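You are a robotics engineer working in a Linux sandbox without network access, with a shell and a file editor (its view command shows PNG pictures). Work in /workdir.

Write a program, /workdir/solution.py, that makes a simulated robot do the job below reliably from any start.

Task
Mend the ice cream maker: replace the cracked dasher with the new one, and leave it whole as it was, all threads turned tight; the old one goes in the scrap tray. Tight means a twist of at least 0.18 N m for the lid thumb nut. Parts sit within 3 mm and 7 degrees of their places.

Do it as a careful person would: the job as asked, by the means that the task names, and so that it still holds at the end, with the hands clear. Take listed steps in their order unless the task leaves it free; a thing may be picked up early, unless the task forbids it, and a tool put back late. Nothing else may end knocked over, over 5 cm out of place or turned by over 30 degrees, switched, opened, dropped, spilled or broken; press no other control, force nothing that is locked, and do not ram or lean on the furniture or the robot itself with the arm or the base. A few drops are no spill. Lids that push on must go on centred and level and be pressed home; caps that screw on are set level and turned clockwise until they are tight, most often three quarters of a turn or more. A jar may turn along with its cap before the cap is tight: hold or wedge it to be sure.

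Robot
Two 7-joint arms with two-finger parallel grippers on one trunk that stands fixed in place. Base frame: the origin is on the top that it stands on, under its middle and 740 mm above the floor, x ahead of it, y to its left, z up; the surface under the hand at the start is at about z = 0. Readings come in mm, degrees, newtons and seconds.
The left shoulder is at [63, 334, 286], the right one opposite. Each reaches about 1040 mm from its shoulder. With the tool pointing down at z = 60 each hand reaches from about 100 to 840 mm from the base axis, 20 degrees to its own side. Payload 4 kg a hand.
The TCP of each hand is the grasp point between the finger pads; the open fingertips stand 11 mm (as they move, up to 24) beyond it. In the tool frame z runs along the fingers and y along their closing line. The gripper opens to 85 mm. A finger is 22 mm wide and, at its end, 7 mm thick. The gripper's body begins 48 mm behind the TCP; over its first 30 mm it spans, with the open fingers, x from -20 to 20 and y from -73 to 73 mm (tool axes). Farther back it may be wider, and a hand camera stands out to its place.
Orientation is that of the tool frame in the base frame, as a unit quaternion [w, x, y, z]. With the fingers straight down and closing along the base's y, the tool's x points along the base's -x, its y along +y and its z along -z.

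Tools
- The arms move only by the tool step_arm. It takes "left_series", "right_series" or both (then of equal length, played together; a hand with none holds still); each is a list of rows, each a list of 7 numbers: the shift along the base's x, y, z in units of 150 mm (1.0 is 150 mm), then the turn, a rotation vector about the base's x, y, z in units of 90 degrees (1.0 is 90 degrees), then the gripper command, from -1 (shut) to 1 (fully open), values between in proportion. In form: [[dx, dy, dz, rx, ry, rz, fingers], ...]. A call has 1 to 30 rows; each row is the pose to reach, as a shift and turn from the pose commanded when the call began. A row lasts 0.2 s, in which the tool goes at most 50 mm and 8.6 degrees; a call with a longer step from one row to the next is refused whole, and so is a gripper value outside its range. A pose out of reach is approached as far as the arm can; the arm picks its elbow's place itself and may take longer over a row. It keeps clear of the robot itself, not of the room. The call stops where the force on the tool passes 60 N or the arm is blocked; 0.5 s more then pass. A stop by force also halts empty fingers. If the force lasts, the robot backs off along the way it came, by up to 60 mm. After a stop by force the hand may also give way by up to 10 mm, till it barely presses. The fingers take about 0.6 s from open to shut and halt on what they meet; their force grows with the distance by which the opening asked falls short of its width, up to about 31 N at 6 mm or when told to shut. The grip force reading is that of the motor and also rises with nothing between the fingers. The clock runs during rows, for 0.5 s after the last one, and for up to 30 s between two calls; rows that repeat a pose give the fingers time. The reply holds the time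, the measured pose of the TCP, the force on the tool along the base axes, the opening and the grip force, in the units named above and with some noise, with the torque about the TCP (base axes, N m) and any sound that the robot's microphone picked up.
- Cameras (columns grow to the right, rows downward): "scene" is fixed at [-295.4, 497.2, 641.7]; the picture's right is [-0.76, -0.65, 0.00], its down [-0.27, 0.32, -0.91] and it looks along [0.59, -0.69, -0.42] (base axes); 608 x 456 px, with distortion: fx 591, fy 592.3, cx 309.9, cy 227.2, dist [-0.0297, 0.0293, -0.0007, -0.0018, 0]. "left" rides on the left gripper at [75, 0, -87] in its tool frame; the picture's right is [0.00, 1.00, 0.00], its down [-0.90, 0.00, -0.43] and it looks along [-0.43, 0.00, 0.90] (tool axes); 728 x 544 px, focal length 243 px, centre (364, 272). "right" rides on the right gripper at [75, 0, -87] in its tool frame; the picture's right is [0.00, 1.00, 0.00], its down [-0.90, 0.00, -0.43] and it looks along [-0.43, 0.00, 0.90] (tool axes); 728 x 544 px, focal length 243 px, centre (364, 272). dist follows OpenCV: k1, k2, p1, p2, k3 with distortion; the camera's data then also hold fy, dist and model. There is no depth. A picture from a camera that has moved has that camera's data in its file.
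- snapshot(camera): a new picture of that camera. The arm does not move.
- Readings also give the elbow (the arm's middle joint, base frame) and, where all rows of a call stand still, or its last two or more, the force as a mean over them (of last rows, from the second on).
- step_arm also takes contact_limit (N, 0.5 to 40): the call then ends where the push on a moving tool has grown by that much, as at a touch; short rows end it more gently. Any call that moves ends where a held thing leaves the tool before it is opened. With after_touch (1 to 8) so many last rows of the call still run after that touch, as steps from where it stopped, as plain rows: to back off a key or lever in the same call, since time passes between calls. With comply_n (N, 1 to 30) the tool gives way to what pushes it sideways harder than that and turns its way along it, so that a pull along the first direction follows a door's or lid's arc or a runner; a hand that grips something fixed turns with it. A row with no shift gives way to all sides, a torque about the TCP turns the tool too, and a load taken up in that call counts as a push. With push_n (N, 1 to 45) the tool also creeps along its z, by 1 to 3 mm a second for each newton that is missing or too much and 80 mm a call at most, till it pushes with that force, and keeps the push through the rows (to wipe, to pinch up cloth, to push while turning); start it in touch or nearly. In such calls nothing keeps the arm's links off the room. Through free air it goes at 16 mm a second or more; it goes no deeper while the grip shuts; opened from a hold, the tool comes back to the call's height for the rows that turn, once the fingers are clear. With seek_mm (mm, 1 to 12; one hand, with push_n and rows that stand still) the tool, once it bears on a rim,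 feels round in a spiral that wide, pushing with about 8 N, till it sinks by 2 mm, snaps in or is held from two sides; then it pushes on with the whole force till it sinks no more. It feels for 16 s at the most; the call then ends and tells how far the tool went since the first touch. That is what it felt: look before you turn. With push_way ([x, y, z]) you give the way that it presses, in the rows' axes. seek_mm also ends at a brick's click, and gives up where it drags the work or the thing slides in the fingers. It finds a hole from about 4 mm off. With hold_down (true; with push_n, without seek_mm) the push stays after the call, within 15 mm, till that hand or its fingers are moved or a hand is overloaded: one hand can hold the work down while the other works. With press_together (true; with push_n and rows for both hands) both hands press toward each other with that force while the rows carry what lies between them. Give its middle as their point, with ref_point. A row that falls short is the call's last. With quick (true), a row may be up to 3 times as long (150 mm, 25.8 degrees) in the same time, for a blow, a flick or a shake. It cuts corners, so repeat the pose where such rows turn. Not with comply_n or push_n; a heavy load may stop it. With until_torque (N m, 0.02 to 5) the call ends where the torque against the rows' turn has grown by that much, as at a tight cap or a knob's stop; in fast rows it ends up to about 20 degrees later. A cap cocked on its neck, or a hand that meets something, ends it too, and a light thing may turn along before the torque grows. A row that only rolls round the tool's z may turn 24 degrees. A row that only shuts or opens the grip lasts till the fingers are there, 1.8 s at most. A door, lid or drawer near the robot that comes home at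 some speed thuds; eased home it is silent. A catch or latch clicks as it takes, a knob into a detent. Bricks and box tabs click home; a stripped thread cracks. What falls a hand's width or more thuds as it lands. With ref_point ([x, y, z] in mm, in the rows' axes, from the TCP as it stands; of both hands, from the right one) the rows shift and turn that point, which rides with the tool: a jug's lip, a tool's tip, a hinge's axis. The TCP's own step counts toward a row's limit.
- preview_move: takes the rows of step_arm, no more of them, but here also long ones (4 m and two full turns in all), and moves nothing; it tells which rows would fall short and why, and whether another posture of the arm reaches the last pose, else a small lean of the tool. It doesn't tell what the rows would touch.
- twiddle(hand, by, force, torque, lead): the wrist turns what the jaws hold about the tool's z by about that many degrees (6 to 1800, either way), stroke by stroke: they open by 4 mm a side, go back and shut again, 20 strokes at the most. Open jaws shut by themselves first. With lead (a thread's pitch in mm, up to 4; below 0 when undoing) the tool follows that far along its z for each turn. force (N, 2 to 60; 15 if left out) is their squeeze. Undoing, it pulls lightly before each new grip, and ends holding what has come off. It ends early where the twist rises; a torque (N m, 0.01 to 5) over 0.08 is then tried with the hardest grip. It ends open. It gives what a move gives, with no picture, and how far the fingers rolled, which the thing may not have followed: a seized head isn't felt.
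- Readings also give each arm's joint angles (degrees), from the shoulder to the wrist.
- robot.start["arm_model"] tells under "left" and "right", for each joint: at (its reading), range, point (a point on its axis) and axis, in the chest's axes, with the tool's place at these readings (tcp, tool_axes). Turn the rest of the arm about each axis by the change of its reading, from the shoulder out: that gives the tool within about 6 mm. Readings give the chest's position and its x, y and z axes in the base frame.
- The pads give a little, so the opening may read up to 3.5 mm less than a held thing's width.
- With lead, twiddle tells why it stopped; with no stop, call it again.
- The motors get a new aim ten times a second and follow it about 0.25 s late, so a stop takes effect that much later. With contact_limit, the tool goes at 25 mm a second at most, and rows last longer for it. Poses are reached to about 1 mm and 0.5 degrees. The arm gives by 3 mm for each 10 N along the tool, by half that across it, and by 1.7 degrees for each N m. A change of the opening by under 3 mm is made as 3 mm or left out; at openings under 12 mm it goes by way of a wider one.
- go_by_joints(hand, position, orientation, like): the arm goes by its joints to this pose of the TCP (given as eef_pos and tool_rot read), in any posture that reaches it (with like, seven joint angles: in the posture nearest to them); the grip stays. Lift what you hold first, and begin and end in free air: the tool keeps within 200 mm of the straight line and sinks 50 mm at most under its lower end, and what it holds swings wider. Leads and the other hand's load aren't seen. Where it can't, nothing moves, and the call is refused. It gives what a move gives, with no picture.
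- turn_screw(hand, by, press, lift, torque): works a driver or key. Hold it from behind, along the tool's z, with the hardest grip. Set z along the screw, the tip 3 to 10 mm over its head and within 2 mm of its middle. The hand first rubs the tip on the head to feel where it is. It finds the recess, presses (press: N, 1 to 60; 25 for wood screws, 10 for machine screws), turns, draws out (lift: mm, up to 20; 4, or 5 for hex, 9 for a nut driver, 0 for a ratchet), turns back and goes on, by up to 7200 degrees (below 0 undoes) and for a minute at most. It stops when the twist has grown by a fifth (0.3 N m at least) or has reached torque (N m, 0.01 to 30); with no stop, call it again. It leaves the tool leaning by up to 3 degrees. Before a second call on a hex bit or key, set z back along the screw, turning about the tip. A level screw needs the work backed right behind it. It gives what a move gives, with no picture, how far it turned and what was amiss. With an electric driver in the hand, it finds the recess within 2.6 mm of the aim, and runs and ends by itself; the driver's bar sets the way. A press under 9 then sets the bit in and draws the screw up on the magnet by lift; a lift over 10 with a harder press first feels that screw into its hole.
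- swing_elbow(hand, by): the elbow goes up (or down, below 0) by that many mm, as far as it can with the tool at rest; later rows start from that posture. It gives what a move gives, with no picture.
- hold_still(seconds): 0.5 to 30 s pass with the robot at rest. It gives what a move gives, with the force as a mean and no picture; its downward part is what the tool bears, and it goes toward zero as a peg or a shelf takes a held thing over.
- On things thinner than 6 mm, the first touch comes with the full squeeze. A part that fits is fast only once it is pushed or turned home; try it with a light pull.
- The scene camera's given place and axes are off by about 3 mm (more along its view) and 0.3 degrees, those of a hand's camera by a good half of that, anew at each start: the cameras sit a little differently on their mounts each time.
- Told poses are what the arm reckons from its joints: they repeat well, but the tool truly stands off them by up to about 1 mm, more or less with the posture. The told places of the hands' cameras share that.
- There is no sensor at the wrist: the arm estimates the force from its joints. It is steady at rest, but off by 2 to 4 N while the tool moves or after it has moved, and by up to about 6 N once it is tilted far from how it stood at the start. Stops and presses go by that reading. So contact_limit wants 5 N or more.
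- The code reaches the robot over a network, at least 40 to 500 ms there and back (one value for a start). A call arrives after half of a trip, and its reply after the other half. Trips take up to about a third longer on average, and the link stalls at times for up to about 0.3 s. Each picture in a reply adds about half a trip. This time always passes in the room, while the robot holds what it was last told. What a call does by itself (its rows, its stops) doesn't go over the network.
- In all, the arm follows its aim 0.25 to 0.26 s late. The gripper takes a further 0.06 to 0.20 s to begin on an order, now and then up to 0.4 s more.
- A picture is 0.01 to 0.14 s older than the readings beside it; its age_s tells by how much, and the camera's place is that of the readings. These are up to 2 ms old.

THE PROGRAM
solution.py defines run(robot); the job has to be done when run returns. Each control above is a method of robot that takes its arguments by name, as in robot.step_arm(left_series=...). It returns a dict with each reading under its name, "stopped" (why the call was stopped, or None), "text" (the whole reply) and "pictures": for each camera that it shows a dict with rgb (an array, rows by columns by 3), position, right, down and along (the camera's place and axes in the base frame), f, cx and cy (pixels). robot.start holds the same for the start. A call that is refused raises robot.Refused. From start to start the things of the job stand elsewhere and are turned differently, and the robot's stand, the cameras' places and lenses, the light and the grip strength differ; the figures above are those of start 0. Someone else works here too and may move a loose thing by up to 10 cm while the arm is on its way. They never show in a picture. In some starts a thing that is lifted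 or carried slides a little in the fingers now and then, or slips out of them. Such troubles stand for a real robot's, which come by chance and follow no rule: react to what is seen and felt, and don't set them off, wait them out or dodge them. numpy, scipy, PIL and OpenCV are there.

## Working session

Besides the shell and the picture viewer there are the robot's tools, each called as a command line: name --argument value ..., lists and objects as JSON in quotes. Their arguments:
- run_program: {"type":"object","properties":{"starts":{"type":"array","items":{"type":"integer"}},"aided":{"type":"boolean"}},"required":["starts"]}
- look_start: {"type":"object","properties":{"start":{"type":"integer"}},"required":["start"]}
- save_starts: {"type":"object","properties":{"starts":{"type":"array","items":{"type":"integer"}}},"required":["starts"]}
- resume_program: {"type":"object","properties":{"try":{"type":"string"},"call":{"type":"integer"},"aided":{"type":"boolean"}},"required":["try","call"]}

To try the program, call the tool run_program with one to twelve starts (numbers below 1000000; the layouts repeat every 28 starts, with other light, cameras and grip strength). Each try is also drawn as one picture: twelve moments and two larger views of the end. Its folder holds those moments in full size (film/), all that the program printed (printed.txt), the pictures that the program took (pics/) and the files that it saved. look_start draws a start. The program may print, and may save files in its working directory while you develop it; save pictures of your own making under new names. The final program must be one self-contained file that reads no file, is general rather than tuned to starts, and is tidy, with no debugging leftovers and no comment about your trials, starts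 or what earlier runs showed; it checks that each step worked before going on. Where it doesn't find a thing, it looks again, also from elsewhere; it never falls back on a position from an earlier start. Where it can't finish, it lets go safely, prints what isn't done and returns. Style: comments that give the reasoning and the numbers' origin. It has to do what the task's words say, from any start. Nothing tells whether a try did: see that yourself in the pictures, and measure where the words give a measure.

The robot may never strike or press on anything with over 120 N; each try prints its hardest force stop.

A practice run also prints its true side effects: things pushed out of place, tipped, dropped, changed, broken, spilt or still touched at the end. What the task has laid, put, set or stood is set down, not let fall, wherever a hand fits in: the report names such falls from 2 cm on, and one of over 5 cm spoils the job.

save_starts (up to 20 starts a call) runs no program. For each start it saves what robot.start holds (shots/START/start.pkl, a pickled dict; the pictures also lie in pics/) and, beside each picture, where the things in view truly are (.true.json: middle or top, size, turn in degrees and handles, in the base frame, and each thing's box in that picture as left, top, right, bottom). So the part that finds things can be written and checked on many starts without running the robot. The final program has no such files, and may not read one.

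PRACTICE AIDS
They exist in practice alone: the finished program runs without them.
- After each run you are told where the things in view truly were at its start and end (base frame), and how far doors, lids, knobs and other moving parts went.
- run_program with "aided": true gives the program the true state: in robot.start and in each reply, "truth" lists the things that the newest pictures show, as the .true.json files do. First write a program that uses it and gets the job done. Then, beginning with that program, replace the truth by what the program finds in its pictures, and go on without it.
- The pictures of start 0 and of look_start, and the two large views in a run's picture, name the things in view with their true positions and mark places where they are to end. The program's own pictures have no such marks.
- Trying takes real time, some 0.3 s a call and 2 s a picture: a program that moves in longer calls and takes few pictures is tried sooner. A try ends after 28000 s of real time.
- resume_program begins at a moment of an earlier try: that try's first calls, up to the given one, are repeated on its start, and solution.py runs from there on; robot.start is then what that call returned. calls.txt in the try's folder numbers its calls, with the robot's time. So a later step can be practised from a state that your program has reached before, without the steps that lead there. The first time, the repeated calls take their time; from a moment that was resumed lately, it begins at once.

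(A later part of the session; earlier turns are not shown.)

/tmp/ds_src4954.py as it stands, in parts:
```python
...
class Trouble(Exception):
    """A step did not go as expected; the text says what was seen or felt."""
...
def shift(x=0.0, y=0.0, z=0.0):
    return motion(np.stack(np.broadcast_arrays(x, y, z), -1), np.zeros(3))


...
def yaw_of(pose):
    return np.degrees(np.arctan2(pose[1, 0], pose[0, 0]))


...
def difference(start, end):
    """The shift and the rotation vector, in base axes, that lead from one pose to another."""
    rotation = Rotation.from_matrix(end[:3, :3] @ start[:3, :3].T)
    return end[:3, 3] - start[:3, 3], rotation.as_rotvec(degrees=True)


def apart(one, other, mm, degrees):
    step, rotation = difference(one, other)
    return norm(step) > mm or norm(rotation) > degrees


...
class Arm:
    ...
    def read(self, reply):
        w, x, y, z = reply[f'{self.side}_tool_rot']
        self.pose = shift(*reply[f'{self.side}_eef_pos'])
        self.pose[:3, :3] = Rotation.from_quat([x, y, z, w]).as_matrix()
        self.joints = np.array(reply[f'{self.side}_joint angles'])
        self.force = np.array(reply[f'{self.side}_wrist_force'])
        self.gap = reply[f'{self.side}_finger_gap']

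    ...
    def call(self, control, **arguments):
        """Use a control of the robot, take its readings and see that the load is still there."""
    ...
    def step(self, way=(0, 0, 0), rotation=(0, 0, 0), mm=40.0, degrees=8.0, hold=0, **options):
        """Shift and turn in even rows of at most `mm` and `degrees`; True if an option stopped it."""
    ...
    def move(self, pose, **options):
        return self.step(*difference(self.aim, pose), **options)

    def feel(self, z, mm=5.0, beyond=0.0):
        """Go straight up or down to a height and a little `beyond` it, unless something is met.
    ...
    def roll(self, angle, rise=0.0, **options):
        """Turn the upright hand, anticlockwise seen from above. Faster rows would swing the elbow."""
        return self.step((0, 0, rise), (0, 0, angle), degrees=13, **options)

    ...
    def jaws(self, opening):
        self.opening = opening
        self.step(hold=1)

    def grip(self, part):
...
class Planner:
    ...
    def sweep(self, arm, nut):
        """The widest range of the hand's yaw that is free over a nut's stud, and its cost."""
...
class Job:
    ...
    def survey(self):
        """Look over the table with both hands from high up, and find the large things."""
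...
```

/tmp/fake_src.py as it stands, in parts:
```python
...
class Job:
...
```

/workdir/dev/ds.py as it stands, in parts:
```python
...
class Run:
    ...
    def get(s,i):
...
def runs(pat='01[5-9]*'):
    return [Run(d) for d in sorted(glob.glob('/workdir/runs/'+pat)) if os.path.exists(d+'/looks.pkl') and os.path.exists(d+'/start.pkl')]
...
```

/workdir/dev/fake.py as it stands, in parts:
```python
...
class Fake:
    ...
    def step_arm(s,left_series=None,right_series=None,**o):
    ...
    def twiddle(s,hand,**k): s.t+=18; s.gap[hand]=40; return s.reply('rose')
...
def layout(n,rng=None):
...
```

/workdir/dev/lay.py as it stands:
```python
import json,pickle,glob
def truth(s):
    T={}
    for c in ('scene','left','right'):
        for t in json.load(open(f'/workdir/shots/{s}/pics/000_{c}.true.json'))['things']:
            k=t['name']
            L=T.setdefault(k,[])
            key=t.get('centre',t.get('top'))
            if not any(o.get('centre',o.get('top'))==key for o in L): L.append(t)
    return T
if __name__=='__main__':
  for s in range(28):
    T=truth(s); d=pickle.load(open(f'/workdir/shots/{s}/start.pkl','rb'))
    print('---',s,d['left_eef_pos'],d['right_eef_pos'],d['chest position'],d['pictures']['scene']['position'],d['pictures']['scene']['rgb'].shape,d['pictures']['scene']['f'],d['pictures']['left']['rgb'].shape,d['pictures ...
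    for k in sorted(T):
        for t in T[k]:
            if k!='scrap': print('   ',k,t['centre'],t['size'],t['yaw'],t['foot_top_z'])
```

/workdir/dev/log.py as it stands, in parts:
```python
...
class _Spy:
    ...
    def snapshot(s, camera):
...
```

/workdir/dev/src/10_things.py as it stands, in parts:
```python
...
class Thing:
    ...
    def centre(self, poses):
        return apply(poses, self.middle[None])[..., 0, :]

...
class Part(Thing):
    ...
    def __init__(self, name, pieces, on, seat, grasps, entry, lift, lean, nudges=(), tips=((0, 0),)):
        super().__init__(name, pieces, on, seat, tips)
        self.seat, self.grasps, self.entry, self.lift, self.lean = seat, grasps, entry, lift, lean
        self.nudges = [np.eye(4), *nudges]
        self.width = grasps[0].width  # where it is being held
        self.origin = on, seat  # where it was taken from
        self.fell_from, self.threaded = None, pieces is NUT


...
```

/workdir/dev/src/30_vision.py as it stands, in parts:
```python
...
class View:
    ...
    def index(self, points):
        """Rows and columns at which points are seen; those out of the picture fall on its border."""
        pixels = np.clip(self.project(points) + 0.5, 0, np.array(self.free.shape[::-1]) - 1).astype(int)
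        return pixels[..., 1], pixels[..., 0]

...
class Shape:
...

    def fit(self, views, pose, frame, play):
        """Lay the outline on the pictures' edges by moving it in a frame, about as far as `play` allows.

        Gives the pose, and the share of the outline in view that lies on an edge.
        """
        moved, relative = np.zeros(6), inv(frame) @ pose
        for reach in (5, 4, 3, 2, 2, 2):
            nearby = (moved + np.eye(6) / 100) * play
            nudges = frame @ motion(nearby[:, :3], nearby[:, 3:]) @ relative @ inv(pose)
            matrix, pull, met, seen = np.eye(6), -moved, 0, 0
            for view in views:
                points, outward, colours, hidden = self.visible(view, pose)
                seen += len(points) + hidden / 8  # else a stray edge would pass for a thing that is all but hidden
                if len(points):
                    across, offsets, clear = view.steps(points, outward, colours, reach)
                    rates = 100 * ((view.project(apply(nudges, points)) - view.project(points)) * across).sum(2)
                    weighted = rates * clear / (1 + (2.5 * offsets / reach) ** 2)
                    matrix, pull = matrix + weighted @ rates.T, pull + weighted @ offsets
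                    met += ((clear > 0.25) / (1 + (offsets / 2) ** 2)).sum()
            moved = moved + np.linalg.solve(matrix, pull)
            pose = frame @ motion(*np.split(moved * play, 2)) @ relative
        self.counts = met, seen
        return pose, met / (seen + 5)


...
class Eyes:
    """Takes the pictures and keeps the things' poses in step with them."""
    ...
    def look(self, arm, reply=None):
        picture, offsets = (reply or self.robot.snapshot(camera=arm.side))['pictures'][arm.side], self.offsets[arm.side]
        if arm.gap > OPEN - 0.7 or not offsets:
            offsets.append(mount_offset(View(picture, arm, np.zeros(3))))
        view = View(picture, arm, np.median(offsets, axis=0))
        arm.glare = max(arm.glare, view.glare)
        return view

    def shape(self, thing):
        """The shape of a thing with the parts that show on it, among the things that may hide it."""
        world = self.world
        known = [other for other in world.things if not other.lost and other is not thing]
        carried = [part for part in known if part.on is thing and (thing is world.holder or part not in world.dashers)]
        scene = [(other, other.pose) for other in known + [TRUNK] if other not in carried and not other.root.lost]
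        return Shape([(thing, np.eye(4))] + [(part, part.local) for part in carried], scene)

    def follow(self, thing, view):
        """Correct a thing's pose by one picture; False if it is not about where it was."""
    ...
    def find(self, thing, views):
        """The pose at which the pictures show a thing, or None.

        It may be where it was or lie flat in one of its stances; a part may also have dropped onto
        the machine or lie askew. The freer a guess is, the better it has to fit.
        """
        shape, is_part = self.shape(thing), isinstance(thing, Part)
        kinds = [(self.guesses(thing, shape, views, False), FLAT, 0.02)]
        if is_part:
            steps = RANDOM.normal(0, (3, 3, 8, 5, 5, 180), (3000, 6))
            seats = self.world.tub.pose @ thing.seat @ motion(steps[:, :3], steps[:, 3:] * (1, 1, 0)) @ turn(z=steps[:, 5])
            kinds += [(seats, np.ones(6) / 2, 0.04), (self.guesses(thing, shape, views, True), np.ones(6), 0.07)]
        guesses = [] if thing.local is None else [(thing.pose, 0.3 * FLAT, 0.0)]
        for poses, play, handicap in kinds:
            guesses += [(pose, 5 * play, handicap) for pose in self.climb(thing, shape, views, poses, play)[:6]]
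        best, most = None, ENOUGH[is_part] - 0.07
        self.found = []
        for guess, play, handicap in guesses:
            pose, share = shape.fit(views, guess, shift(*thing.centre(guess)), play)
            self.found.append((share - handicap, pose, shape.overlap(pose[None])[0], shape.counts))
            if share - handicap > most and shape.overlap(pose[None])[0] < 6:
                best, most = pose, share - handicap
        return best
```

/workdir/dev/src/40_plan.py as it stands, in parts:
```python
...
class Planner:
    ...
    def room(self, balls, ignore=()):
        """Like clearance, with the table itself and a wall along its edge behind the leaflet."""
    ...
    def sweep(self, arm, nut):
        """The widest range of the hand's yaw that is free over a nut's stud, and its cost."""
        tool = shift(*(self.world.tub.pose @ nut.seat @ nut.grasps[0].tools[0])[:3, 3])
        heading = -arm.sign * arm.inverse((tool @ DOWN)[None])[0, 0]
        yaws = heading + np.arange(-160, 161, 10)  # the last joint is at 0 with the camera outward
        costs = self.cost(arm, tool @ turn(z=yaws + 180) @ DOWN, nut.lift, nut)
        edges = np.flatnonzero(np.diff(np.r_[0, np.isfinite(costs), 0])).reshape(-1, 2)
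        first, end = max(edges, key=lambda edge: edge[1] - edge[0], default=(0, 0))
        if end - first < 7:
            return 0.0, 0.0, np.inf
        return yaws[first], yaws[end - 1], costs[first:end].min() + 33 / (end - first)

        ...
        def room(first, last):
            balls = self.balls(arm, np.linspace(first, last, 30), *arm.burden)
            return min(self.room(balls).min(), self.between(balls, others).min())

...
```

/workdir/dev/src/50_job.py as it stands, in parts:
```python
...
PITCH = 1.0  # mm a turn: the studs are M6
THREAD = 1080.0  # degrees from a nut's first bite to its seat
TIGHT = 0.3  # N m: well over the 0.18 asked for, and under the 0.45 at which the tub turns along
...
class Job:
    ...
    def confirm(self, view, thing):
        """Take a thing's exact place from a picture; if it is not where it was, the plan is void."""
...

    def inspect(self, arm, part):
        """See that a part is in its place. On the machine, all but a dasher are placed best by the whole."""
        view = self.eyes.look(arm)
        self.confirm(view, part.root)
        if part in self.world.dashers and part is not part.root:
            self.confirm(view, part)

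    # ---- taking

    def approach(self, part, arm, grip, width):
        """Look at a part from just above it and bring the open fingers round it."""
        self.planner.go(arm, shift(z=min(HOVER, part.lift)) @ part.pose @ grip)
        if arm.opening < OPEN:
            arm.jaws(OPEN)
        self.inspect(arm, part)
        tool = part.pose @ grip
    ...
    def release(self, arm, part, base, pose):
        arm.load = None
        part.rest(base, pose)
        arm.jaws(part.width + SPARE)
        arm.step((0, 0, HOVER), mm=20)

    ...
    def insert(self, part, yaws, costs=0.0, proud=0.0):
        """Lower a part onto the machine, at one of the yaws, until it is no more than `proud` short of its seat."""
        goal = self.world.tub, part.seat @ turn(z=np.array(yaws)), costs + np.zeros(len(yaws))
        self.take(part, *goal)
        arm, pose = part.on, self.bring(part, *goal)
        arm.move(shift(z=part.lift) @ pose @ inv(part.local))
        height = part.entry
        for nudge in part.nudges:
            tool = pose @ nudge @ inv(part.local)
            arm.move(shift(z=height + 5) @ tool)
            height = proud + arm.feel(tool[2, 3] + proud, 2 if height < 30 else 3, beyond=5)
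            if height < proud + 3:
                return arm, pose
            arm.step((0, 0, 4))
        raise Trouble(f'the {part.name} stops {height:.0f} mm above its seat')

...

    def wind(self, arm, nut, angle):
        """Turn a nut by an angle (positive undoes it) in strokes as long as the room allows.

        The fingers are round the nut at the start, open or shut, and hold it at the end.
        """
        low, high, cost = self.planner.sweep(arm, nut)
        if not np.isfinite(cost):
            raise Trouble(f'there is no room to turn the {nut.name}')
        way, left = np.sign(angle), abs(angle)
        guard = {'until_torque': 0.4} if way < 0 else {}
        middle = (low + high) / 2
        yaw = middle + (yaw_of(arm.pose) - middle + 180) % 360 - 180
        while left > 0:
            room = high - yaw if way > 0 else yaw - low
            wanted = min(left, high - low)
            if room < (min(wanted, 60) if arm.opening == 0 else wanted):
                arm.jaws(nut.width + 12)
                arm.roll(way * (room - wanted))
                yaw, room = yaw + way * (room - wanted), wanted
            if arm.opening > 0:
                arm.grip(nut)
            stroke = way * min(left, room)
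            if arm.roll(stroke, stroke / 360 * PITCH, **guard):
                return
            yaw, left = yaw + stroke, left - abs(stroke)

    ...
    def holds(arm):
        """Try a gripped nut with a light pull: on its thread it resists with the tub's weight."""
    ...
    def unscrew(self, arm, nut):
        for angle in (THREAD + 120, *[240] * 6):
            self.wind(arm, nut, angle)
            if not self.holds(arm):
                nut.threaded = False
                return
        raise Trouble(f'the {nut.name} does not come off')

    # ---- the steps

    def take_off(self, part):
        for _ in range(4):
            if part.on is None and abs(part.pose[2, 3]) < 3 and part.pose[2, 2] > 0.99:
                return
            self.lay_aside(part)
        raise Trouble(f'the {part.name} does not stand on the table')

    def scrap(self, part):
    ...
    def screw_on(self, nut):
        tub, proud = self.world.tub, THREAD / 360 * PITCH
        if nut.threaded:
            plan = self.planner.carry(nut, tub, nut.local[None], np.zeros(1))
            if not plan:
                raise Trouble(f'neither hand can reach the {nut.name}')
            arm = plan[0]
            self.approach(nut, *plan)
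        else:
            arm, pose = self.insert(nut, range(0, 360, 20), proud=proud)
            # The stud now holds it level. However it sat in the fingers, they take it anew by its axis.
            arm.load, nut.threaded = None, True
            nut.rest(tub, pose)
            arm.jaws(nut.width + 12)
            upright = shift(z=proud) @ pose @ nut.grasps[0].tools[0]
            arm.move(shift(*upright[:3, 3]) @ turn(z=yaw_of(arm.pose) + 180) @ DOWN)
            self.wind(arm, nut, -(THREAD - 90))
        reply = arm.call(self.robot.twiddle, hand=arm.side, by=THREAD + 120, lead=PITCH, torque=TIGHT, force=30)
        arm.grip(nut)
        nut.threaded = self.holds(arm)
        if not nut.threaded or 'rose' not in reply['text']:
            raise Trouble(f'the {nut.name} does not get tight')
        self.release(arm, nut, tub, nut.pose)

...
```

```bash
cd /workdir; grep -h -B1 "fingers rolled" runs/0[12]*/log.txt | grep -v '^--' | sed -E 's/.*q \[([^]]*)\](.*)/\1 \2/' | awk '{if (NR%2) printf "%5s -> ", $7; else print $7, $10, $12}' | paste - - - -; cat dev/fake.py | head -120; cat dev/fakeall.sh; cat /tmp/find.txt | cut -c1-170
```

```text
  138 -> 35 101.0 3	 -135 -> -45 109.0 3	 -141 -> -22 95.0 3	 -137 -> -20 89.0 3
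  134 -> 35 103.0 3	  136 -> 22 89.0 3	  140 -> 21 94.0 3	  132 -> 24 109.0 3
 -139 -> -58 103.0 4	 -136 -> -27 89.0 3	   26 -> 68 97.0 3	  135 -> 27 104.0 3
  144 -> 19 99.0 4	  136 -> 22 104.0 3	 -154 -> -26 95.0 3	 -140 -> -17 95.0 3
   50 -> 98 94.0 3	  136 -> 20 104.0 3	 -142 -> -33 108.0 3	 -137 -> -22 98.0 3
 -136 -> -60 102.0 4	 -137 -> -24 89.0 3	  141 -> 21 94.0 3	 -135 -> -33 114.0 3
  136 -> 22 104.0 3	 -141 -> -21 95.0 3	    9 -> -107 91.0 3	 -144 -> -20 88.0 3
 -148 -> -62 112.0 4	 -141 -> -18 95.0 3		
"""kinematic stand-in for the robot, to try the planner on all layouts"""
import sys,pickle,time,glob; sys.path.insert(0,'/workdir/dev')
from lay import truth
src=''.join(open(f).read() for f in sorted(glob.glob('/workdir/dev/src/[0-9]*.py')))
open('/tmp/fake_src.py','w').write(src); exec(compile(src,'/tmp/fake_src.py','exec'))
from kin import Kin
np.set_printoptions(suppress=True,precision=1,linewidth=200)
class Fake:
    class Refused(Exception): pass
    def __init__(s,n):
        s.start=pickle.load(open(f'/workdir/shots/{n}/start.pkl','rb')); s.K={h:Kin(s.start,h) for h in('left','right')}
        s.q={h:s.K[h].q0.copy() for h in s.K}; s.gap={h:85. for h in s.K}; s.t=0; s.warn=[]
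    def reply(s,text='',stopped=None):
        r={'text':text,'stopped':stopped,'clock':s.t}
        for h in s.K:
            p,R,J,P=s.K[h].fk(s.q[h]); q=Rotation.from_matrix(R).as_quat()
            r.update({h+'_eef_pos':p,h+'_tool_rot':[q[3],*q[:3]],h+'_joint angles':s.q[h].copy(),h+'_wrist_force':[0,0,0],h+'_torque':[0,0,0],h+'_finger_gap':s.gap[h]})
        return r
    def ik(s,h,p1,R1):
        for k in range(8):
            p,R,J,P=s.K[h].fk(s.q[h]); J[:3]/=1000; e=np.r_[(p1-p)/1000,Rotation.from_matrix(R1@R.T).as_rotvec()]
            if abs(e).max()<1e-4: break
            s.q[h]+=np.degrees(J.T@np.linalg.solve(J@J.T+1e-5*np.eye(6),e))*(.5 if k==0 else 1)
        r=s.K[h].rng; bad=(s.q[h]<r[:,0])|(s.q[h]>r[:,1])
        if bad.any() or abs(e).max()>2e-3:
            w=f'LIMIT {s.step} {h} j{np.flatnonzero(bad)+1}'
            if w not in s.warn: s.warn.append(w)
    def step_arm(s,left_series=None,right_series=None,**o):
        h='left' if left_series else 'right'; rows=np.array(left_series or right_series); assert len(rows)<=30,len(rows)
        p0,R0=s.K[h].fk(s.q[h])[:2]; arm=s.job.arms[h=='right']; stop=None
        for r in rows:
            d=r[:3]*150
            if arm.load is not None and 'contact_limit' in o:
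                P=arm.load.pose; w=s.job.world; seat=w.tub.pose@arm.load.seat
                floor=seat[2,3]+3*(arm.load in w.nuts) if np.linalg.norm((P-seat)[:2,3])<20 else P[2,3]-apply(P,arm.load.corners)[:,2].min()
                if P[2,3]+d[2]<floor: d[2]=floor-P[2,3]; stop='touch'
            s.ik(h,p0+d,Rotation.from_rotvec(r[3:6]*90,degrees=True).as_matrix()@R0); s.t+=.2
            if stop: break
        s.t+=.8; g=(rows[-1,6]+1)*42.5; s.gap[h]=g if g>1 else s.part.width
        return s.reply(stopped=stop)
    def go_by_joints(s,hand,position,orientation,like):
        s.t+=1+abs(s.q[hand]-like).max()/50; s.q[hand]=np.array(like); s.ik(hand,np.array(position),Rotation.from_quat([*orientation[1:],orientation[0]]).as_matrix()); return s.reply()
    def twiddle(s,hand,**k): s.t+=18; s.gap[hand]=40; return s.reply('rose')
class Eyes(Eyes):
    def follow(s,*a,**k): return True
    def look(s,arm,reply=None):
        if reply: s.v=super().look(arm,reply)
        return s.v
    def find(s,thing,views,*a,**k): return s.robot.lay[s.world.bases.index(thing)]
def layout(n,rng=None):
    T=truth(n); L=[]
    for k in('ice cream tub','new dasher','scrap','ice cream leaflet'):
        t=T[k][0]; L.append(shift(*t.get('centre',t.get('top'))[:2])@turn(z=t['yaw']))
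    if rng is not None:
        W=World()
        while True:
            M=[shift(*rng.uniform(-40,40,2))@l@turn(z=rng.uniform(-20,20)) for l in L]
            for b,m in zip(W.bases,M): b.local=m
            if min(a.distance(apply(b.pose,b.points)).min() for a in W.bases+[TRUNK] for b in W.bases if a is not b)>25: return M
    return L
def trial(n,rng=None):
    r=Fake(n); r.lay=layout(n,rng); j=r.job=Job(r); log=[]; t0=time.time()
    att=j.attempt
    def attempt(name,step,*a):
        r.step=name; r.part=a[0] if a else getattr(r,"part",None)
        try: step(*a); return True
        except Trouble as t: log.append(f'\n    FAIL {name}: {t} {[(l[:2,3].round(),round(yaw_of(l))) for l in r.lay]}'); return False
    j.attempt=attempt; car=j.planner.carry
    def carry(part,*a):
        p=car(part,*a); log.append('%s%d'%(p[0].side[0].upper(),round(lean_of(part.pose@p[1]))) if p else '-'); return p
    j.planner.carry=carry
    ro=j.planner.route
    def route(arm,target):
        try: return ro(arm,target)
        except Trouble:
            P=j.planner; o=P.other(arm); ob=P.balls(o,o.joints[None]); load=(arm.load,arm.load.local) if arm.load else ()
            for tag,q in(('from',arm.joints[None]),('to',arm.inverse(target[None]))):
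                b=P.balls(arm,q,*load)
                log.append('\n      %s q%s p%s other %.0f (at %s) '%(tag,q[0].round(),arm.forward(q)[0][0,:3,3].round(),P.between(b,ob).min(),o.pose[:3,3].round())+'room %.0f'%P.room(b)[0]+str({t.name:(round((t.distance(b[0])-b[1]).min()),int((t.distance(b[0])-b[1]).argmin())) for t in j.world.placed()+[TRUNK] if t is not arm.load and (t.distance(b[0])-b[1]).min()<25}))
            raise
    j.planner.route=route
    j.holds=lambda arm: 'screw' in r.step
    j.run(); print(n,'sim %d cpu %d'%(r.t,time.time()-t0),*log,r.warn,flush=True)
if __name__=='__main__':
    a=sys.argv[1:]; rng=None
    if a and a[0][0]=='r': rng=np.random.default_rng(int(a.pop(0)[1:]))
    for n in map(int,a) if a else range(28): trial(n,rng)
export OMP_NUM_THREADS=1; cd /workdir; (python3 dev/fake.py $1 $(seq 0 13) > /tmp/a.txt 2>&1 &  sleep 1; python3 dev/fake.py $1 $(seq 14 27) > /tmp/b.txt 2>&1; wait); cat /tmp/a.txt /tmp/b.txt | grep -v '^Not done' | cut -c1-220
015_start28 tub 0.67/0.00 ( 0.1 -0.3  0.1) lder 0.76/0.00 (-1.0 -0.5 -0.5) tray 0.73/0.00 (-0.3  0.5 -0.1) flet 0.75/0.54 (-0.8 -0.1  0.3) 9s
016_start35 tub 0.67/0.00 ( 0.2  0.1 -0.1) lder 0.72/0.00 (-0.4  0.2  0.2) tray 0.71/0.00 (-0.2  0.3  0.2) flet 0.60/0.36 (-1.3 -1.6  0.2) 10s
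Traceback (most recent call last):
  File "/workdir/dev/tfind.py", line 8, in <module>
    sh=max(f[0] for f in E.found if f[1] is p); t.local=p; t.lost=False; d=difference(tt.pose,p)
                                                                           ~~~~~~~~~~^^^^^^^^^^^
  File "/tmp/ds_src5005.py", line 69, in difference
    rotation = Rotation.from_matrix(end[:3, :3] @ start[:3, :3].T)
                                                  ~~~~~^^^^^^^^
TypeError: 'NoneType' object is not subscriptable
016_start31 tub 0.66/0.00 (-0.0  0.5  0.1) lder 0.65/0.00 ( 0.2  0.3  0.1) tray 0.74/0.00 ( 0.5 -0.1 -0.4) flet 0.74/0.52 ( 0.3  0.4  0.1) 10s
017_start1  tub 0.67/0.00 ( 0.7 -0.3  0.0) lder 0.73/0.00 ( 0.6 -0.7 -0.2) tray 0.61/0.00 ( 0.5  0.7  0.2) flet 0.74/0.00 ( 1.5 -1.2 -0.1) 11s
017_start11 tub 0.57/0.00 ( 0.9 -0.3 -0.0) lder 0.62/0.00 (-0.1 -0.8  0.0) tray 0.75/0.00 ( 0.2 -0.5 -1.0) flet 0.75/0.47 ( 1.8  0.1  0.4) 9s
017_start4  tub 0.56/0.00 (-1.5 -0.2 -0.1) lder 0.65/0.00 ( 1.4  1.6 -0.1) tray 0.80/0.00 (-1.6  1.6 -0.2) flet 0.62/0.38 ( 1.1  1.3  0.6) 9s
019_start11 tub 0.58/0.00 ( 0.8 -0.6 -0.1) lder 0.62/0.00 (-0.0 -0.7 -0.1) tray 0.77/0.00 ( 0.2 -0.6 -1.0) flet 0.75/0.53 ( 1.8  0.1  0.4) 9s
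019_start13 tub 0.63/0.00 (-0.2  0.2 -0.4) lder 0.70/0.00 ( 0.1 -0.7  0.0) tray 0.73/0.00 (-0.6  0.9  0.4) flet 0.76/0.56 ( 0.2 -0.1  0.0) 9s
019_start15 tub 0.64/0.00 (-0.9 -0.7  0.1) lder 0.64/0.00 (-0.8 -1.2 -0.7) tray 0.67/0.00 (-0.4 -0.3 -0.3) flet 0.69/0.44 (-0.7 -0.5 -0.1) 10s
019_start3  tub 0.69/0.00 ( 0.1 -0.3  0.1) lder 0.66/0.00 ( 0.0 -0.5 -0.3) tray 0.80/0.00 ( 0.2 -0.5  0.1) flet 0.74/0.53 ( 1.0 -0.5  0.1) 9s
019_start5  tub 0.62/0.00 ( 0.4 -0.6  0.4) lder 0.65/0.00 ( 0.4 -0.5 -0.1) tray 0.77/0.00 (-1.7 -0.4 -0.3) flet 0.64/0.32 ( 0.2 -0.8  0.5) 10s
019_start8  tub 0.66/0.00 ( 0.8 -0.2  0.0) lder 0.69/0.00 ( 0.2 -1.5 -0.5) tray 0.79/0.00 ( 0.5 -0.4 -0.4) flet 0.72/0.49 ( 1.5 -0.1 -0.3) 9s
```

```bash
cd /workdir; cat > solution.py <<'E'
import numpy as np
from scipy.spatial.transform import Rotation
def run(robot):
    def st(a=0,g=0,n=1,hold=1):
        rows=[[0,0,0,0,0,a*min((i+1)/n,1)/90,2*g/85-1] for i in range(n+hold)]
        r=robot.step_arm(right_series=rows); w,x,y,z=r['right_tool_rot']
        R=Rotation.from_quat([x,y,z,w]).as_matrix()
        return r['right_torque'][2],float(round(np.degrees(np.arctan2(-R[1,0],-R[0,0])),1))
    def tr():
        t=robot.snapshot(camera='right')['truth']; t=t['things'] if isinstance(t,dict) else t
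        return [(x['name'][-3:],x['yaw']) for x in t if x['name'] in('ice cream tub','lid thumb nut')]
    st(0,40); st(160,40,13)
    for k in range(3):
        r=robot.twiddle(hand='right',by=60,lead=1,torque=0.3,force=30)
        print(r['clock'],r['right_joint angles'][6],r['right_eef_pos'],[l for l in r['text'].split('\n') if not l.startswith(('left','right','chest','clock'))],r['stopped'],tr())
        if 'rose' in r['text']: break
    for s in (7,7,7,7,9,9,12):
        c=st(0,0); a=st(-s,0,3,0); b=st(0,40)
        print(s,'shut',c,'held',a,'open',b,'twist %.2f'%(a[0]-b[0]),tr())
E
```

```text
(no output)
```

resume_program --try "021_start5" --call 215 --aided true

```text
start 5: the program ran to its end; ended at 540 s after 34 calls; force stops 0; side effects: none; picture: runs/023_start5/film.png
truly, at the start (base frame, mm): ice cream tub middle [294.0, -157.0, 68.0], turned -109.0 degrees; new dasher middle [337.0, -387.0, 82.0], turned -129.0 degrees; ice cream lid middle [294.0, -157.0, 134.0], turned -109.0 degrees; ice cream crank middle [287.0, -179.0, 176.0], turned -109.0 degrees; lid thumb nut middle [322.0, -74.0, 132.0], turned -109.0 degrees; lid thumb nut middle [266.0, -241.0, 132.0], turned -109.0 degrees; cracked dasher middle [294.0, -157.0, 94.0], turned -109.0 degrees; scrap top [277.0, 136.0, 4.0], turned -56.0 degrees; dasher holder middle [337.0, -387.0, 11.0], turned -129.0 degrees; ice cream leaflet middle [588.0, -165.0, 133.0], turned -103.0 degrees; scrap tray middle [277.0, 136.0, 15.0], turned -56.0 degrees
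truly, at the end (base frame, mm): ice cream tub middle [294.0, -157.0, 68.0], turned -109.0 degrees; new dasher middle [293.0, -157.0, 94.0], turned -109.0 degrees; ice cream lid middle [294.0, -157.0, 134.0], turned -109.0 degrees; ice cream crank middle [414.0, -15.0, 23.0], turned -135.0 degrees; lid thumb nut middle [430.0, -480.0, 11.0], turned 138.0 degrees; lid thumb nut middle [265.0, -240.0, 131.0], turned -146.0 degrees; cracked dasher middle [277.0, 135.0, 9.0], turned 33.0 degrees; scrap top [277.0, 136.0, 4.0], turned -56.0 degrees; dasher holder middle [337.0, -387.0, 11.0], turned -129.0 degrees; ice cream leaflet middle [588.0, -165.0, 133.0], turned -103.0 degrees; scrap tray middle [277.0, 136.0, 15.0], turned -56.0 degrees
494.3 -63.7 [265.5, -240.7, 149.8] ['fingers rolled: 60.0', 'strokes: 1'] None [('tub', -109.0), ('nut', -81.0)]
509.1 -84.2 [265.4, -240.6, 149.5] ['fingers rolled: 31.0', 'strokes: 2', 'stopped: the twist at the wrist rose to the torque asked for'] the twist at the wrist rose to the torque asked for [('tub', -109.0), ('nut', -133.0)]
7 shut (0.31, 122.0) held (0.66, 115.9) open (0.16, 115.2) twist 0.50 [('tub', -109.0), ('nut', -137.0)]
7 shut (0.23, 115.2) held (0.69, 109.2) open (0.22, 108.0) twist 0.47 [('tub', -109.0), ('nut', -142.0)]
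7 shut (0.3, 108.1) held (0.56, 102.0) open (0.1, 100.9) twist 0.46 [('tub', -109.0), ('nut', -145.0)]
7 shut (0.21, 101.0) held (0.2, 94.6) open (0.02, 94.1) twist 0.18 [('tub', -109.0), ('nut', -145.0)]
9 shut (0.03, 94.1) held (0.43, 85.4) open (0.3, 84.9) twist 0.13 [('tub', -109.0), ('nut', -145.0)]
9 shut (0.4, 84.8) held (0.69, 76.9) open (0.14, 76.0) twist 0.55 [('tub', -109.0), ('nut', -146.0)]
12 shut (0.03, 76.1) held (0.42, 64.4) open (0.16, 63.9) twist 0.26 [('tub', -109.0), ('nut', 138.0), ('nut', -146.0)]
```

```bash
cd /workdir/dev; cat > t3.py <<'E'
import sys; sys.argv=['x']; __name__='x'
exec(open('/workdir/dev/fake.py').read())
for n in range(28):
    r=Fake(n); r.lay=layout(n); j=r.job=Job(r); r.step=''; r.part=None; j.survey()
    for p in j.world.parts:
        if p is j.world.crank: p.on=j.arms[0]
    o=[]
    for nut in j.world.nuts:
        o.append([ '%s%3d/%.1f'%(a.side[0],s[1]-s[0],s[2]) for a in j.arms for s in [j.planner.sweep(a,nut)]])
    print(n,o)
E
python3 t3.py | tr -d "[]',"| paste - -
```

```text
0 l320/1.5 r320/1.0 l320/1.0 r320/1.4	1 l320/1.1 r320/1.0 l320/1.0 r320/1.1
2 l320/1.3 r  0/inf l320/1.1 r320/1.0	3 l320/1.8 r320/1.2 l320/1.0 r320/1.0
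4 l320/3.3 r  0/inf l320/1.2 r320/1.3	5 l320/1.5 r320/1.6 l320/1.0 r320/1.0
6 l220/1.8 r  0/inf l320/1.0 r320/1.0	7 l320/1.0 r320/1.5 l320/1.0 r320/2.6
8 l  0/inf r320/1.1 l320/1.0 r320/1.0	9 l320/1.3 r320/1.0 l320/1.0 r320/1.0
10 l320/3.3 r320/1.0 l320/1.0 r320/1.0	11 l  0/inf r320/1.0 l  0/inf r320/1.0
12 l220/5.0 r  0/inf l320/2.9 r320/1.0	13 l320/1.5 r320/1.9 l320/1.0 r320/1.0
14 l320/1.6 r320/1.0 l320/1.0 r320/1.0	15 l190/2.3 r  0/inf l320/1.1 r320/1.0
16 l320/1.5 r320/1.6 l320/1.0 r320/1.0	17 l320/1.5 r320/1.4 l320/1.0 r320/1.0
18 l230/2.7 r  0/inf l320/1.6 r320/1.0	19 l320/1.8 r320/1.1 l320/1.0 r320/1.0
20 l320/1.0 r320/1.1 l320/1.3 r320/1.0	21 l320/1.0 r320/1.1 l320/1.1 r320/1.0
22 l170/2.9 r  0/inf l320/1.0 r320/1.0	23 l320/1.0 r320/1.5 l320/1.1 r320/1.0
24 l180/4.0 r  0/inf l320/1.1 r320/1.0	25 l320/1.5 r320/1.0 l320/1.0 r  0/inf
26 l320/1.1 r320/1.2 l320/1.1 r320/1.0	27 l320/3.0 r320/1.0 l320/1.2 r320/1.3
```

```bash
cd /workdir; grep -B3 "cracked dasher is not" runs/021_start2/log.txt | cut -c1-170; grep -B2 "nut is not" runs/021_start22/log.txt | cut -c1-170; awk '/==== put on the lid/{f=1} /==== screw/{f=0} f' runs/021_start2/log.txt | sed 's/ q \[[^]]*\]//' | grep -vE "swing|move<insert| insert<fit" | cut -c1-170
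```

```text
122 LOOK look014.png right look<inspect<approach
      follow tub True 0.75 moved [ 0.5 -0.2 -0.7] [ 0.   0.  -0.4] true-est [-0.5  0.9  0.6] yaw -142/-142.4 tilt 0/0.0
      follow cracked dasher False 0.59 moved [0. 0. 0.] [0. 0. 0.] true-est [-0.5  0.9 -0.6] yaw -142/-142.4 tilt 0/0.0
!!!! TROUBLE the cracked dasher is not where it was
289 LOOK look032.png right look<inspect<approach
      follow second thumb nut False 0.04 moved [0. 0. 0.] [0. 0. 0.] true-est [-37.9 -43.1   1. ] yaw 178/-135.0 tilt 0/0.0
!!!! TROUBLE the second thumb nut is not where it was
==== put on the lid call 171
174 407.9 l jaws<approach<pick [579.2 150.8  96.2] [  0.1  -0.1 135.1] f [ 0.9  0.2 -0.6] tz 0.09 gap 85.1
175 LOOK look026.png left look<inspect<approach
      follow lid True 0.76 moved [0.  0.2 0. ] [0. 0. 0.] true-est [ 0.4 -0.9 -0.1] yaw -135/-135.0 tilt 0/0.0
176 409.9 l move<approach<pick [579.2 150.9  81.5] [  0.1  -0.1 135.1] f [-0.1 -1.3  1.1] tz 0.19 gap 60.0
177 412.6 l feel<approach<pick [579.7 150.8  35.6] [  0.1  -0.1 135.1] f [ 1.  -1.1  1.3] tz 0.11 gap 60.0
178 414.1 l jaws<grip<pick [579.7 150.8  36. ] [  0.1  -0.1 135. ] f [ 1.  -1.3  1.3] tz 0.15 gap 35.9
179 415.3 l feel<pick<take [579.7 150.3  51. ] [  0.1  -0.1 135. ] f [ 0.6 -1.7 -1. ] tz 0.07 gap 35.9
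180 416.4 l pick<take<insert [579.  151.1  95.9] [  0.3  -0.1 135.1] f [ 1.  -0.8 -1.4] tz -0.01 gap 35.9
181 418.3 l travel<go<bring [579.1 151.4 286. ] [  0.3  -0.  135. ] f [ 1.5 -1.4 -1.4] tz -0.01 gap 35.9
183 LOOK look027.png left look<bring<insert
      follow lid True 0.79 moved [ 0.3 -0.3  0.6] [0.2 0.  0. ] true-est [ 0.5  0.4 -0.3] yaw -143/-142.7 tilt 0/0.3
      follow tub True 0.85 moved [ 0.2  0.3 -0. ] [0.  0.  0.4] true-est [0.  0.5 0.7] yaw -142/-142.0 tilt 0/0.0
      follow new dasher True 0.87 moved [-0. -0.  0.] [ 0.2  0.1 -0.2] true-est [-0.9  0.4 -0.6] yaw 38/-142.3 tilt 0/0.1
186 429.0 l feel<insert<fit [ 221.9 -119.6  172.6] [  0.1   0.1 127.8] f [-1.   0.1  0.5] tz 0.08 gap 35.9 TOUCH
187 430.3 l feel<insert<fit [ 221.7 -119.3  172.6] [  0.1   0.1 127.8] f [-0.9 -0.4  0. ] tz -0.1 gap 35.9 TOUCH
190 433.8 l feel<insert<fit [ 221.1 -120.2  172.7] [  0.1   0.1 127.8] f [ 0.7 -1.1  1. ] tz 0.0 gap 35.9 TOUCH
191 435.2 l feel<insert<fit [ 220.7 -119.9  172.7] [  0.1   0.1 127.8] f [ 0.7 -1.7  0.3] tz 0.22 gap 35.9 TOUCH
194 438.7 l feel<insert<fit [ 222.  -121.1  172.8] [  0.1   0.1 127.8] f [ 1.1 -0.8  0.2] tz 0.12 gap 35.9 TOUCH
195 440.1 l feel<insert<fit [ 222.1 -121.2  172.8] [  0.1   0.1 127.8] f [ 0.6 -0.8  1. ] tz 0.2 gap 35.9 TOUCH
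198 443.6 l feel<insert<fit [ 222.8 -120.2  172.7] [  0.1   0.1 127.8] f [ 0.8 -0.7  0.5] tz -0.04 gap 35.9 TOUCH
199 445.0 l feel<insert<fit [ 223.  -120.3  172.7] [  0.1   0.1 127.8] f [ 0.1 -0.6  1.6] tz 0.19 gap 35.9 TOUCH
202 448.4 l feel<insert<fit [ 222.8 -118.6  172.8] [  0.1   0.1 127.8] f [ 0.8 -1.4  1.5] tz 0.0 gap 35.9 TOUCH
203 449.7 l feel<insert<fit [ 222.9 -118.8  172.8] [  0.1   0.1 127.8] f [ 0.9 -0.6  2. ] tz 0.15 gap 35.9 TOUCH
206 453.2 l feel<insert<fit [ 221.6 -118.4  172.6] [  0.1   0.1 127.8] f [1.5 0.4 1.6] tz 0.08 gap 35.9 TOUCH
207 454.6 l feel<insert<fit [ 221.6 -118.5  172.6] [  0.1   0.1 127.8] f [1.6 0.4 1.8] tz 0.03 gap 35.9 TOUCH
210 458.2 l feel<insert<fit [ 220.5 -119.4  172.5] [  0.1   0.1 127.8] f [-0.2 -1.1  1.3] tz 0.11 gap 35.9 TOUCH
211 459.5 l feel<insert<fit [ 220.6 -118.5  172.8] [  0.1   0.1 127.8] f [-0.8 -0.7  1.1] tz -0.03 gap 35.9 TOUCH
214 463.0 l feel<insert<fit [ 222.  -119.9  172.6] [  0.1   0.  128.8] f [ 0.9 -0.6  1.7] tz -0.04 gap 35.9 TOUCH
215 464.4 l feel<insert<fit [ 222.  -119.5  172.6] [  0.1   0.  128.8] f [ 0.4 -0.9 -0.4] tz 0.01 gap 35.9 TOUCH
218 467.9 l feel<insert<fit [ 222.  -119.2  172.5] [  0.1   0.1 127.3] f [ 0.6 -0.9  0.2] tz 0.04 gap 35.9 TOUCH
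219 469.3 l feel<insert<fit [ 221.9 -119.1  172.5] [  0.1   0.1 127.3] f [ 1.3 -1.3 -0.2] tz 0.02 gap 35.9 TOUCH
222 472.8 l feel<insert<fit [ 221.3 -119.   172.8] [  0.1   0.  129.7] f [ 2.1 -0.3  0.2] tz 0.01 gap 35.9 TOUCH
223 474.1 l feel<insert<fit [ 221.9 -119.7  172.6] [ -0.    0.1 129.8] f [ 1.5 -0.8  0.5] tz 0.07 gap 35.9 TOUCH
226 477.4 l feel<insert<fit [ 221.9 -119.7  172.6] [  0.   0. 126.] f [ 1.5 -0.9  1.7] tz 0.04 gap 35.9 TOUCH
227 478.8 l feel<insert<fit [ 221.8 -119.6  172.6] [  0.   0. 126.] f [ 1.7 -1.   1.6] tz -0.09 gap 35.9 TOUCH
230 482.3 l feel<insert<fit [ 219.8 -121.1  172.6] [  0.    0.  127.8] f [1.6 0.2 0. ] tz -0.12 gap 35.9 TOUCH
231 483.7 l feel<insert<fit [ 219.8 -121.   172.6] [  0.    0.3 127.8] f [ 1.9 -0.1 -0.4] tz -0.1 gap 35.9 TOUCH
234 487.1 l feel<insert<fit [ 221.  -122.3  172.4] [ -0.1   0.1 127.8] f [ 0.4 -0.5  2.2] tz -0.07 gap 35.9 TOUCH
235 488.5 l feel<insert<fit [ 220.7 -122.   172.4] [ -0.1   0.1 127.8] f [ 1.  -0.7  1.1] tz -0.17 gap 35.9 TOUCH
238 492.0 l feel<insert<fit [ 222.5 -122.2  172.5] [ -0.1   0.1 127.8] f [0.7 0.4 1.7] tz 0.02 gap 35.9 TOUCH
239 493.4 l feel<insert<fit [ 222.3 -122.   172.5] [ -0.1   0.1 127.8] f [1.1 1.1 0.6] tz 0.02 gap 35.9 TOUCH
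242 496.9 l feel<insert<fit [ 223.6 -121.6  172.5] [  0.    0.3 127.8] f [-0.2  0.2  0.3] tz -0.07 gap 35.9 TOUCH
243 498.2 l feel<insert<fit [ 223.7 -121.7  172.5] [ -0.1   0.1 127.8] f [0.5 0.  1. ] tz 0.16 gap 35.9 TOUCH
246 501.7 l feel<insert<fit [ 224.5 -120.5  172.4] [ -0.1   0.1 127.8] f [1.  0.  0.7] tz -0.04 gap 35.9 TOUCH
247 503.1 l feel<insert<fit [ 224.5 -120.   172.7] [  0.    0.3 127.8] f [ 0.7  0.  -0.3] tz -0.04 gap 35.9 TOUCH
250 506.7 l feel<insert<fit [ 224.6 -119.6  172.4] [  0.    0.3 127.8] f [ 1.8 -0.4  0.7] tz 0.01 gap 35.9 TOUCH
251 508.0 l feel<insert<fit [ 224.6 -119.5  172.4] [  0.    0.3 127.8] f [ 1.5 -0.8  1. ] tz 0.07 gap 35.9 TOUCH
254 511.5 l feel<insert<fit [ 223.7 -117.7  172.5] [  0.    0.3 127.8] f [ 0.8 -0.7  0.5] tz -0.12 gap 35.9 TOUCH
255 512.9 l feel<insert<fit [ 223.7 -117.9  172.4] [  0.2   0.2 127.8] f [ 0.1 -0.4  1.4] tz -0.17 gap 35.9 TOUCH
258 516.4 l feel<insert<fit [ 222.8 -117.4  172.3] [  0.    0.3 127.8] f [ 1.  -0.2  0.8] tz -0.06 gap 35.9 TOUCH
259 517.7 l feel<insert<fit [ 222.7 -115.9  172.4] [  0.    0.3 127.8] f [1.1 0.5 2.2] tz 0.0 gap 35.9 TOUCH
262 521.2 l feel<insert<fit [ 221.2 -116.8  172.3] [  0.    0.3 127.8] f [0.3 0.8 1. ] tz 0.02 gap 35.9 TOUCH
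263 522.6 l feel<insert<fit [ 221.3 -116.8  172.3] [  0.    0.3 127.8] f [0.4 0.7 1.2] tz 0.09 gap 35.9 TOUCH
266 526.0 l feel<insert<fit [ 220.2 -117.7  172.2] [  0.    0.3 127.8] f [1.  0.2 0.8] tz -0.05 gap 35.9 TOUCH
267 527.4 l feel<insert<fit [ 220.3 -117.9  172.2] [  0.2   0.2 127.8] f [ 1.7 -0.3  0.8] tz -0.01 gap 35.9 TOUCH
270 530.9 l feel<insert<fit [ 219.2 -118.1  172.4] [  0.    0.3 127.8] f [ 0.6 -1.3  1. ] tz 0.09 gap 35.9 TOUCH
271 532.3 l feel<insert<fit [ 219.3 -118.3  172.4] [  0.    0.3 127.8] f [ 0.2 -1.4  0.6] tz 0.14 gap 35.9 TOUCH
274 535.7 l feel<insert<fit [ 218.7 -119.9  172.4] [  0.    0.3 127.8] f [-0.3  0.1  1.3] tz -0.13 gap 35.9 TOUCH
275 537.1 l feel<insert<fit [ 218.8 -120.   172.4] [  0.    0.3 127.8] f [0.3 0.8 1.1] tz -0.29 gap 35.9 TOUCH
!!!! TROUBLE the lid stops 22 mm above its seat
277 542.5 l feel<back_off<attempt [ 218.8 -119.3  270. ] [  0.    0.3 127.8] f [ 0.9 -0.2 -0.7] tz -0.04 gap 35.9
280 LOOK look028.png left look<bring<insert
      follow lid True 0.79 moved [-0.  -0.1 -1. ] [ 0.2  0.  -3.4] true-est [-0.6  1.  -0.7] yaw -146/-145.6 tilt 0/0.2
      follow tub True 0.84 moved [-0.1 -0.3 -0. ] [ 0.   0.  -0.1] true-est [ 0.1 -0.2  0.7] yaw -142/-142.1 tilt 0/0.0
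      follow new dasher True 0.85 moved [ 0. -0.  0.] [0.1 0.1 0. ] true-est [ 0.   0.9 -0.6] yaw 38/-142.4 tilt 0/0.1
283 554.6 l feel<insert<fit [ 221.7 -119.6  152.6] [  0.1   0.6 131. ] f [-0.3  0.3  1.3] tz -0.13 gap 35.9 TOUCH
284 556.0 l fit<close<step2 [ 221.7 -119.8  152.5] [  0.1   0.6 131.1] f [0.8 2.  7. ] tz 0.02 gap 35.9
285 558.3 l jaws<release<fit [ 221.7 -119.8  152.6] [  0.1   0.6 131.1] f [1.3 0.1 0.9] tz 0.01 gap 60.0
286 559.8 l release<fit<close [ 221.9 -119.3  207.9] [  0.1   0.6 131.1] f [ 1.6 -1.4  0.4] tz -0.27 gap 60.0
287 LOOK look029.png left look<inspect<fit
      follow tub True 0.74 moved [ 0.3 -0.4  0.6] [ 0.   0.  -0.1] true-est [-0.2  0.3  0. ] yaw -142/-142.2 tilt 0/0.0
```

```bash
cd /workdir/dev; python3 - <<'E'
p='src/30_vision.py'; s=open(p).read()
s=s.replace('''    def fit(self, views, pose, frame, play):
        """Lay the outline on the pictures' edges by moving it in a frame, about as far as `play` allows.

        Gives the pose, and the share of the outline in view that lies on an edge.
''','''    def fit(self, views, pose, frame, play, mistrust=0.0):
        """Lay the outline on the pictures' edges by moving it in a frame, about as far as `play` allows.

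        Gives the pose, and the share of the outline that lies on an edge; hidden points weigh `mistrust`.
''')
s=s.replace("seen += len(points) + hidden / 8  # else a stray edge would pass for a thing that is all but hidden","seen += len(points) + mistrust * hidden")
s=s.replace('''            pose, share = shape.fit(views, guess, shift(*thing.centre(guess)), play)
''','''            # Without mistrust, any stray edge would pass for a thing that is all but hidden.
            pose, share = shape.fit(views, guess, shift(*thing.centre(guess)), play, mistrust=0.1)
''')
open(p,'w').write(s)
p='src/10_things.py'; s=open(p).read()
s=s.replace("self.nudges = [np.eye(4), *nudges]","self.nudges = [np.eye(4), np.eye(4), *nudges]  # the second try follows a new look")
open(p,'w').write(s)
p='src/40_plan.py'; s=open(p).read()
s=s.replace("        if end - first < 7:\n","        if end - first < 13:  # the last strokes need 120 degrees\n")
open(p,'w').write(s)
p='src/50_job.py'; s=open(p).read()
old=s[s.index("    def inspect(self"):s.index("    # ---- taking")]
new='''    def inspect(self, arm, part):
        """See that a part is in its place, and what it stands on, too."""
        view, local = self.eyes.look(arm), part.local
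        for thing in dict.fromkeys((part.root, part)):
            self.confirm(view, thing)
        if part.on is self.world.tub and part not in self.world.dashers and not apart(local, part.local, 2, 5):
            part.local = local  # the whole machine's outline places it better than its own does

'''
s=s.replace(old,new)
old=s[s.index("        arm.move(shift(z=part.lift) @ pose @ inv(part.local))"):s.index("        raise Trouble(f'the {part.name} stops")]
new='''        height, held = part.entry, part.local
        arm.move(shift(z=part.lift) @ pose @ inv(held))
        for nudge in part.nudges:
            tool = pose @ nudge @ inv(part.local)
            arm.move(shift(z=height + 5) @ tool)
            height = proud + arm.feel(tool[2, 3] + proud, 2 if height < 30 else 3, beyond=5)
            if abs(height - proud) < 3:
                return arm, pose
            arm.step((0, 0, 4))
            self.eyes.follow(part, self.eyes.look(arm))  # it may have slid in the fingers
            if height < proud or apart(held, part.local, 15, 9):
                break
'''
s=s.replace(old,new)
s=s.replace("stops {height:.0f} mm above its seat","stops {height:.0f} mm off its seat")
old=s[s.index("    def wind(self"):s.index("        while left > 0:")]
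new='''    def leeway(self, arm, nut):
        """How far the hand over a nut may turn from where it is: clockwise (below 0) and anticlockwise."""
        low, high, cost = self.planner.sweep(arm, nut)
        if not np.isfinite(cost):
            raise Trouble(f'there is no room to turn the {nut.name}')
        middle = (low + high) / 2
        yaw = middle + (yaw_of(arm.pose) - middle + 180) % 360 - 180
        return low - yaw, high - yaw

    def wind(self, arm, nut, angle):
        """Turn a nut by an angle (positive undoes it) in strokes as long as the room allows.

        The fingers are round the nut at the start, open or shut, and hold it at the end.
        """
        low, high = self.leeway(arm, nut)
        yaw, way, left = 0.0, np.sign(angle), abs(angle)
        guard = {'until_torque': 0.4} if way < 0 else {}
'''
s=s.replace(old,new)
s=s.replace('''    # ---- the steps
''','''    def tighten(self, arm, nut):
        """Turn a nut on until its twist is TIGHT, in short strokes, as twiddle does not mind the room."""
        for stroke in range(22):
            arm.jaws(nut.width + 12)
            arm.roll(np.mean(self.leeway(arm, nut)) + 20)
            reply = arm.call(self.robot.twiddle, hand=arm.side, by=60, lead=PITCH, torque=TIGHT, force=30)
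            if 'rose to the torque' in reply['text']:
                return self.wind(arm, nut, -6)  # to be sure: pads and arm give by that much at about 0.35 N m
            if stroke == 3:
                arm.grip(nut)
                nut.threaded = self.holds(arm)
                if not nut.threaded:
                    break
        raise Trouble(f'the {nut.name} does not get tight')

    # ---- the steps
''')
old=s[s.index("            self.wind(arm, nut, -(THREAD - 90))"):s.index("        self.release(arm, nut, tub, nut.pose)")]
s=s.replace(old,'''            self.wind(arm, nut, -(THREAD - 20))
        self.tighten(arm, nut)
''')
open(p,'w').write(s)
p='fake.py'; s=open(p).read()
s=s.replace("s.reply('rose')","s.reply('rose to the torque')")
open(p,'w').write(s)
E
cat > t2.py <<'E'
exec(open('/workdir/dev/ds.py').read())
k=int(sys.argv[1]); out=[]
for r in runs('0[12][17-9]*')[k::2]:
    for i,l in enumerate(r.looks):
        if i<2 or 'recover' in l['where'] or 'search' in l['where']: continue
        w,v,a=r.get(i); E=Eyes(None,w); part=[p for p in w.parts if p.name in l['step']][0]; off='take off' in l['step'] or 'lay' in l['step']
        if part.on is not w.tub or part in w.dashers: continue
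        E.follow(w.tub,v); t=part
        P=t.pose.copy(); ok=E.follow(t,v); d=difference(P,t.pose)
        out.append((('off ' if off else 'on ')+part.name[-10:],r.name,i,E.share[0],E.share[1][1],np.r_[d]))
pickle.dump(out,open('/tmp/fol%d.pkl'%k,'wb'))
E
bash two.sh t2.py; python3 tfol2.py
```

```text
off crank                    n22 share 0.93 seen 123 med [-0.0 -0.0  0.0 -0.1 -0.0  0.0] sd [0.0 0.0 0.0 0.2 0.1 0.1]
off  thumb nut               n42 share 0.87 seen  51 med [-0.0  0.0 -0.0 -0.1 -0.0 -0.0] sd [0.0 0.0 0.0 0.2 0.1 0.0]
off lid                      n21 share 0.91 seen 101 med [ 0.0 -0.0  0.0  0.0  0.2  0.0] sd [0.0 0.0 0.0 0.1 0.1 0.0]
on lid                       n 4 share 0.91 seen 100 med [-0.0  0.0  0.0  0.1  0.2 -0.0] sd [0.0 0.0 0.0 0.1 0.3 0.1]
on crank                     n 4 share 0.92 seen 123 med [-0.0  0.1 -0.0 -0.5 -0.1  0.2] sd [0.0 0.0 0.0 0.1 0.3 0.1]
```

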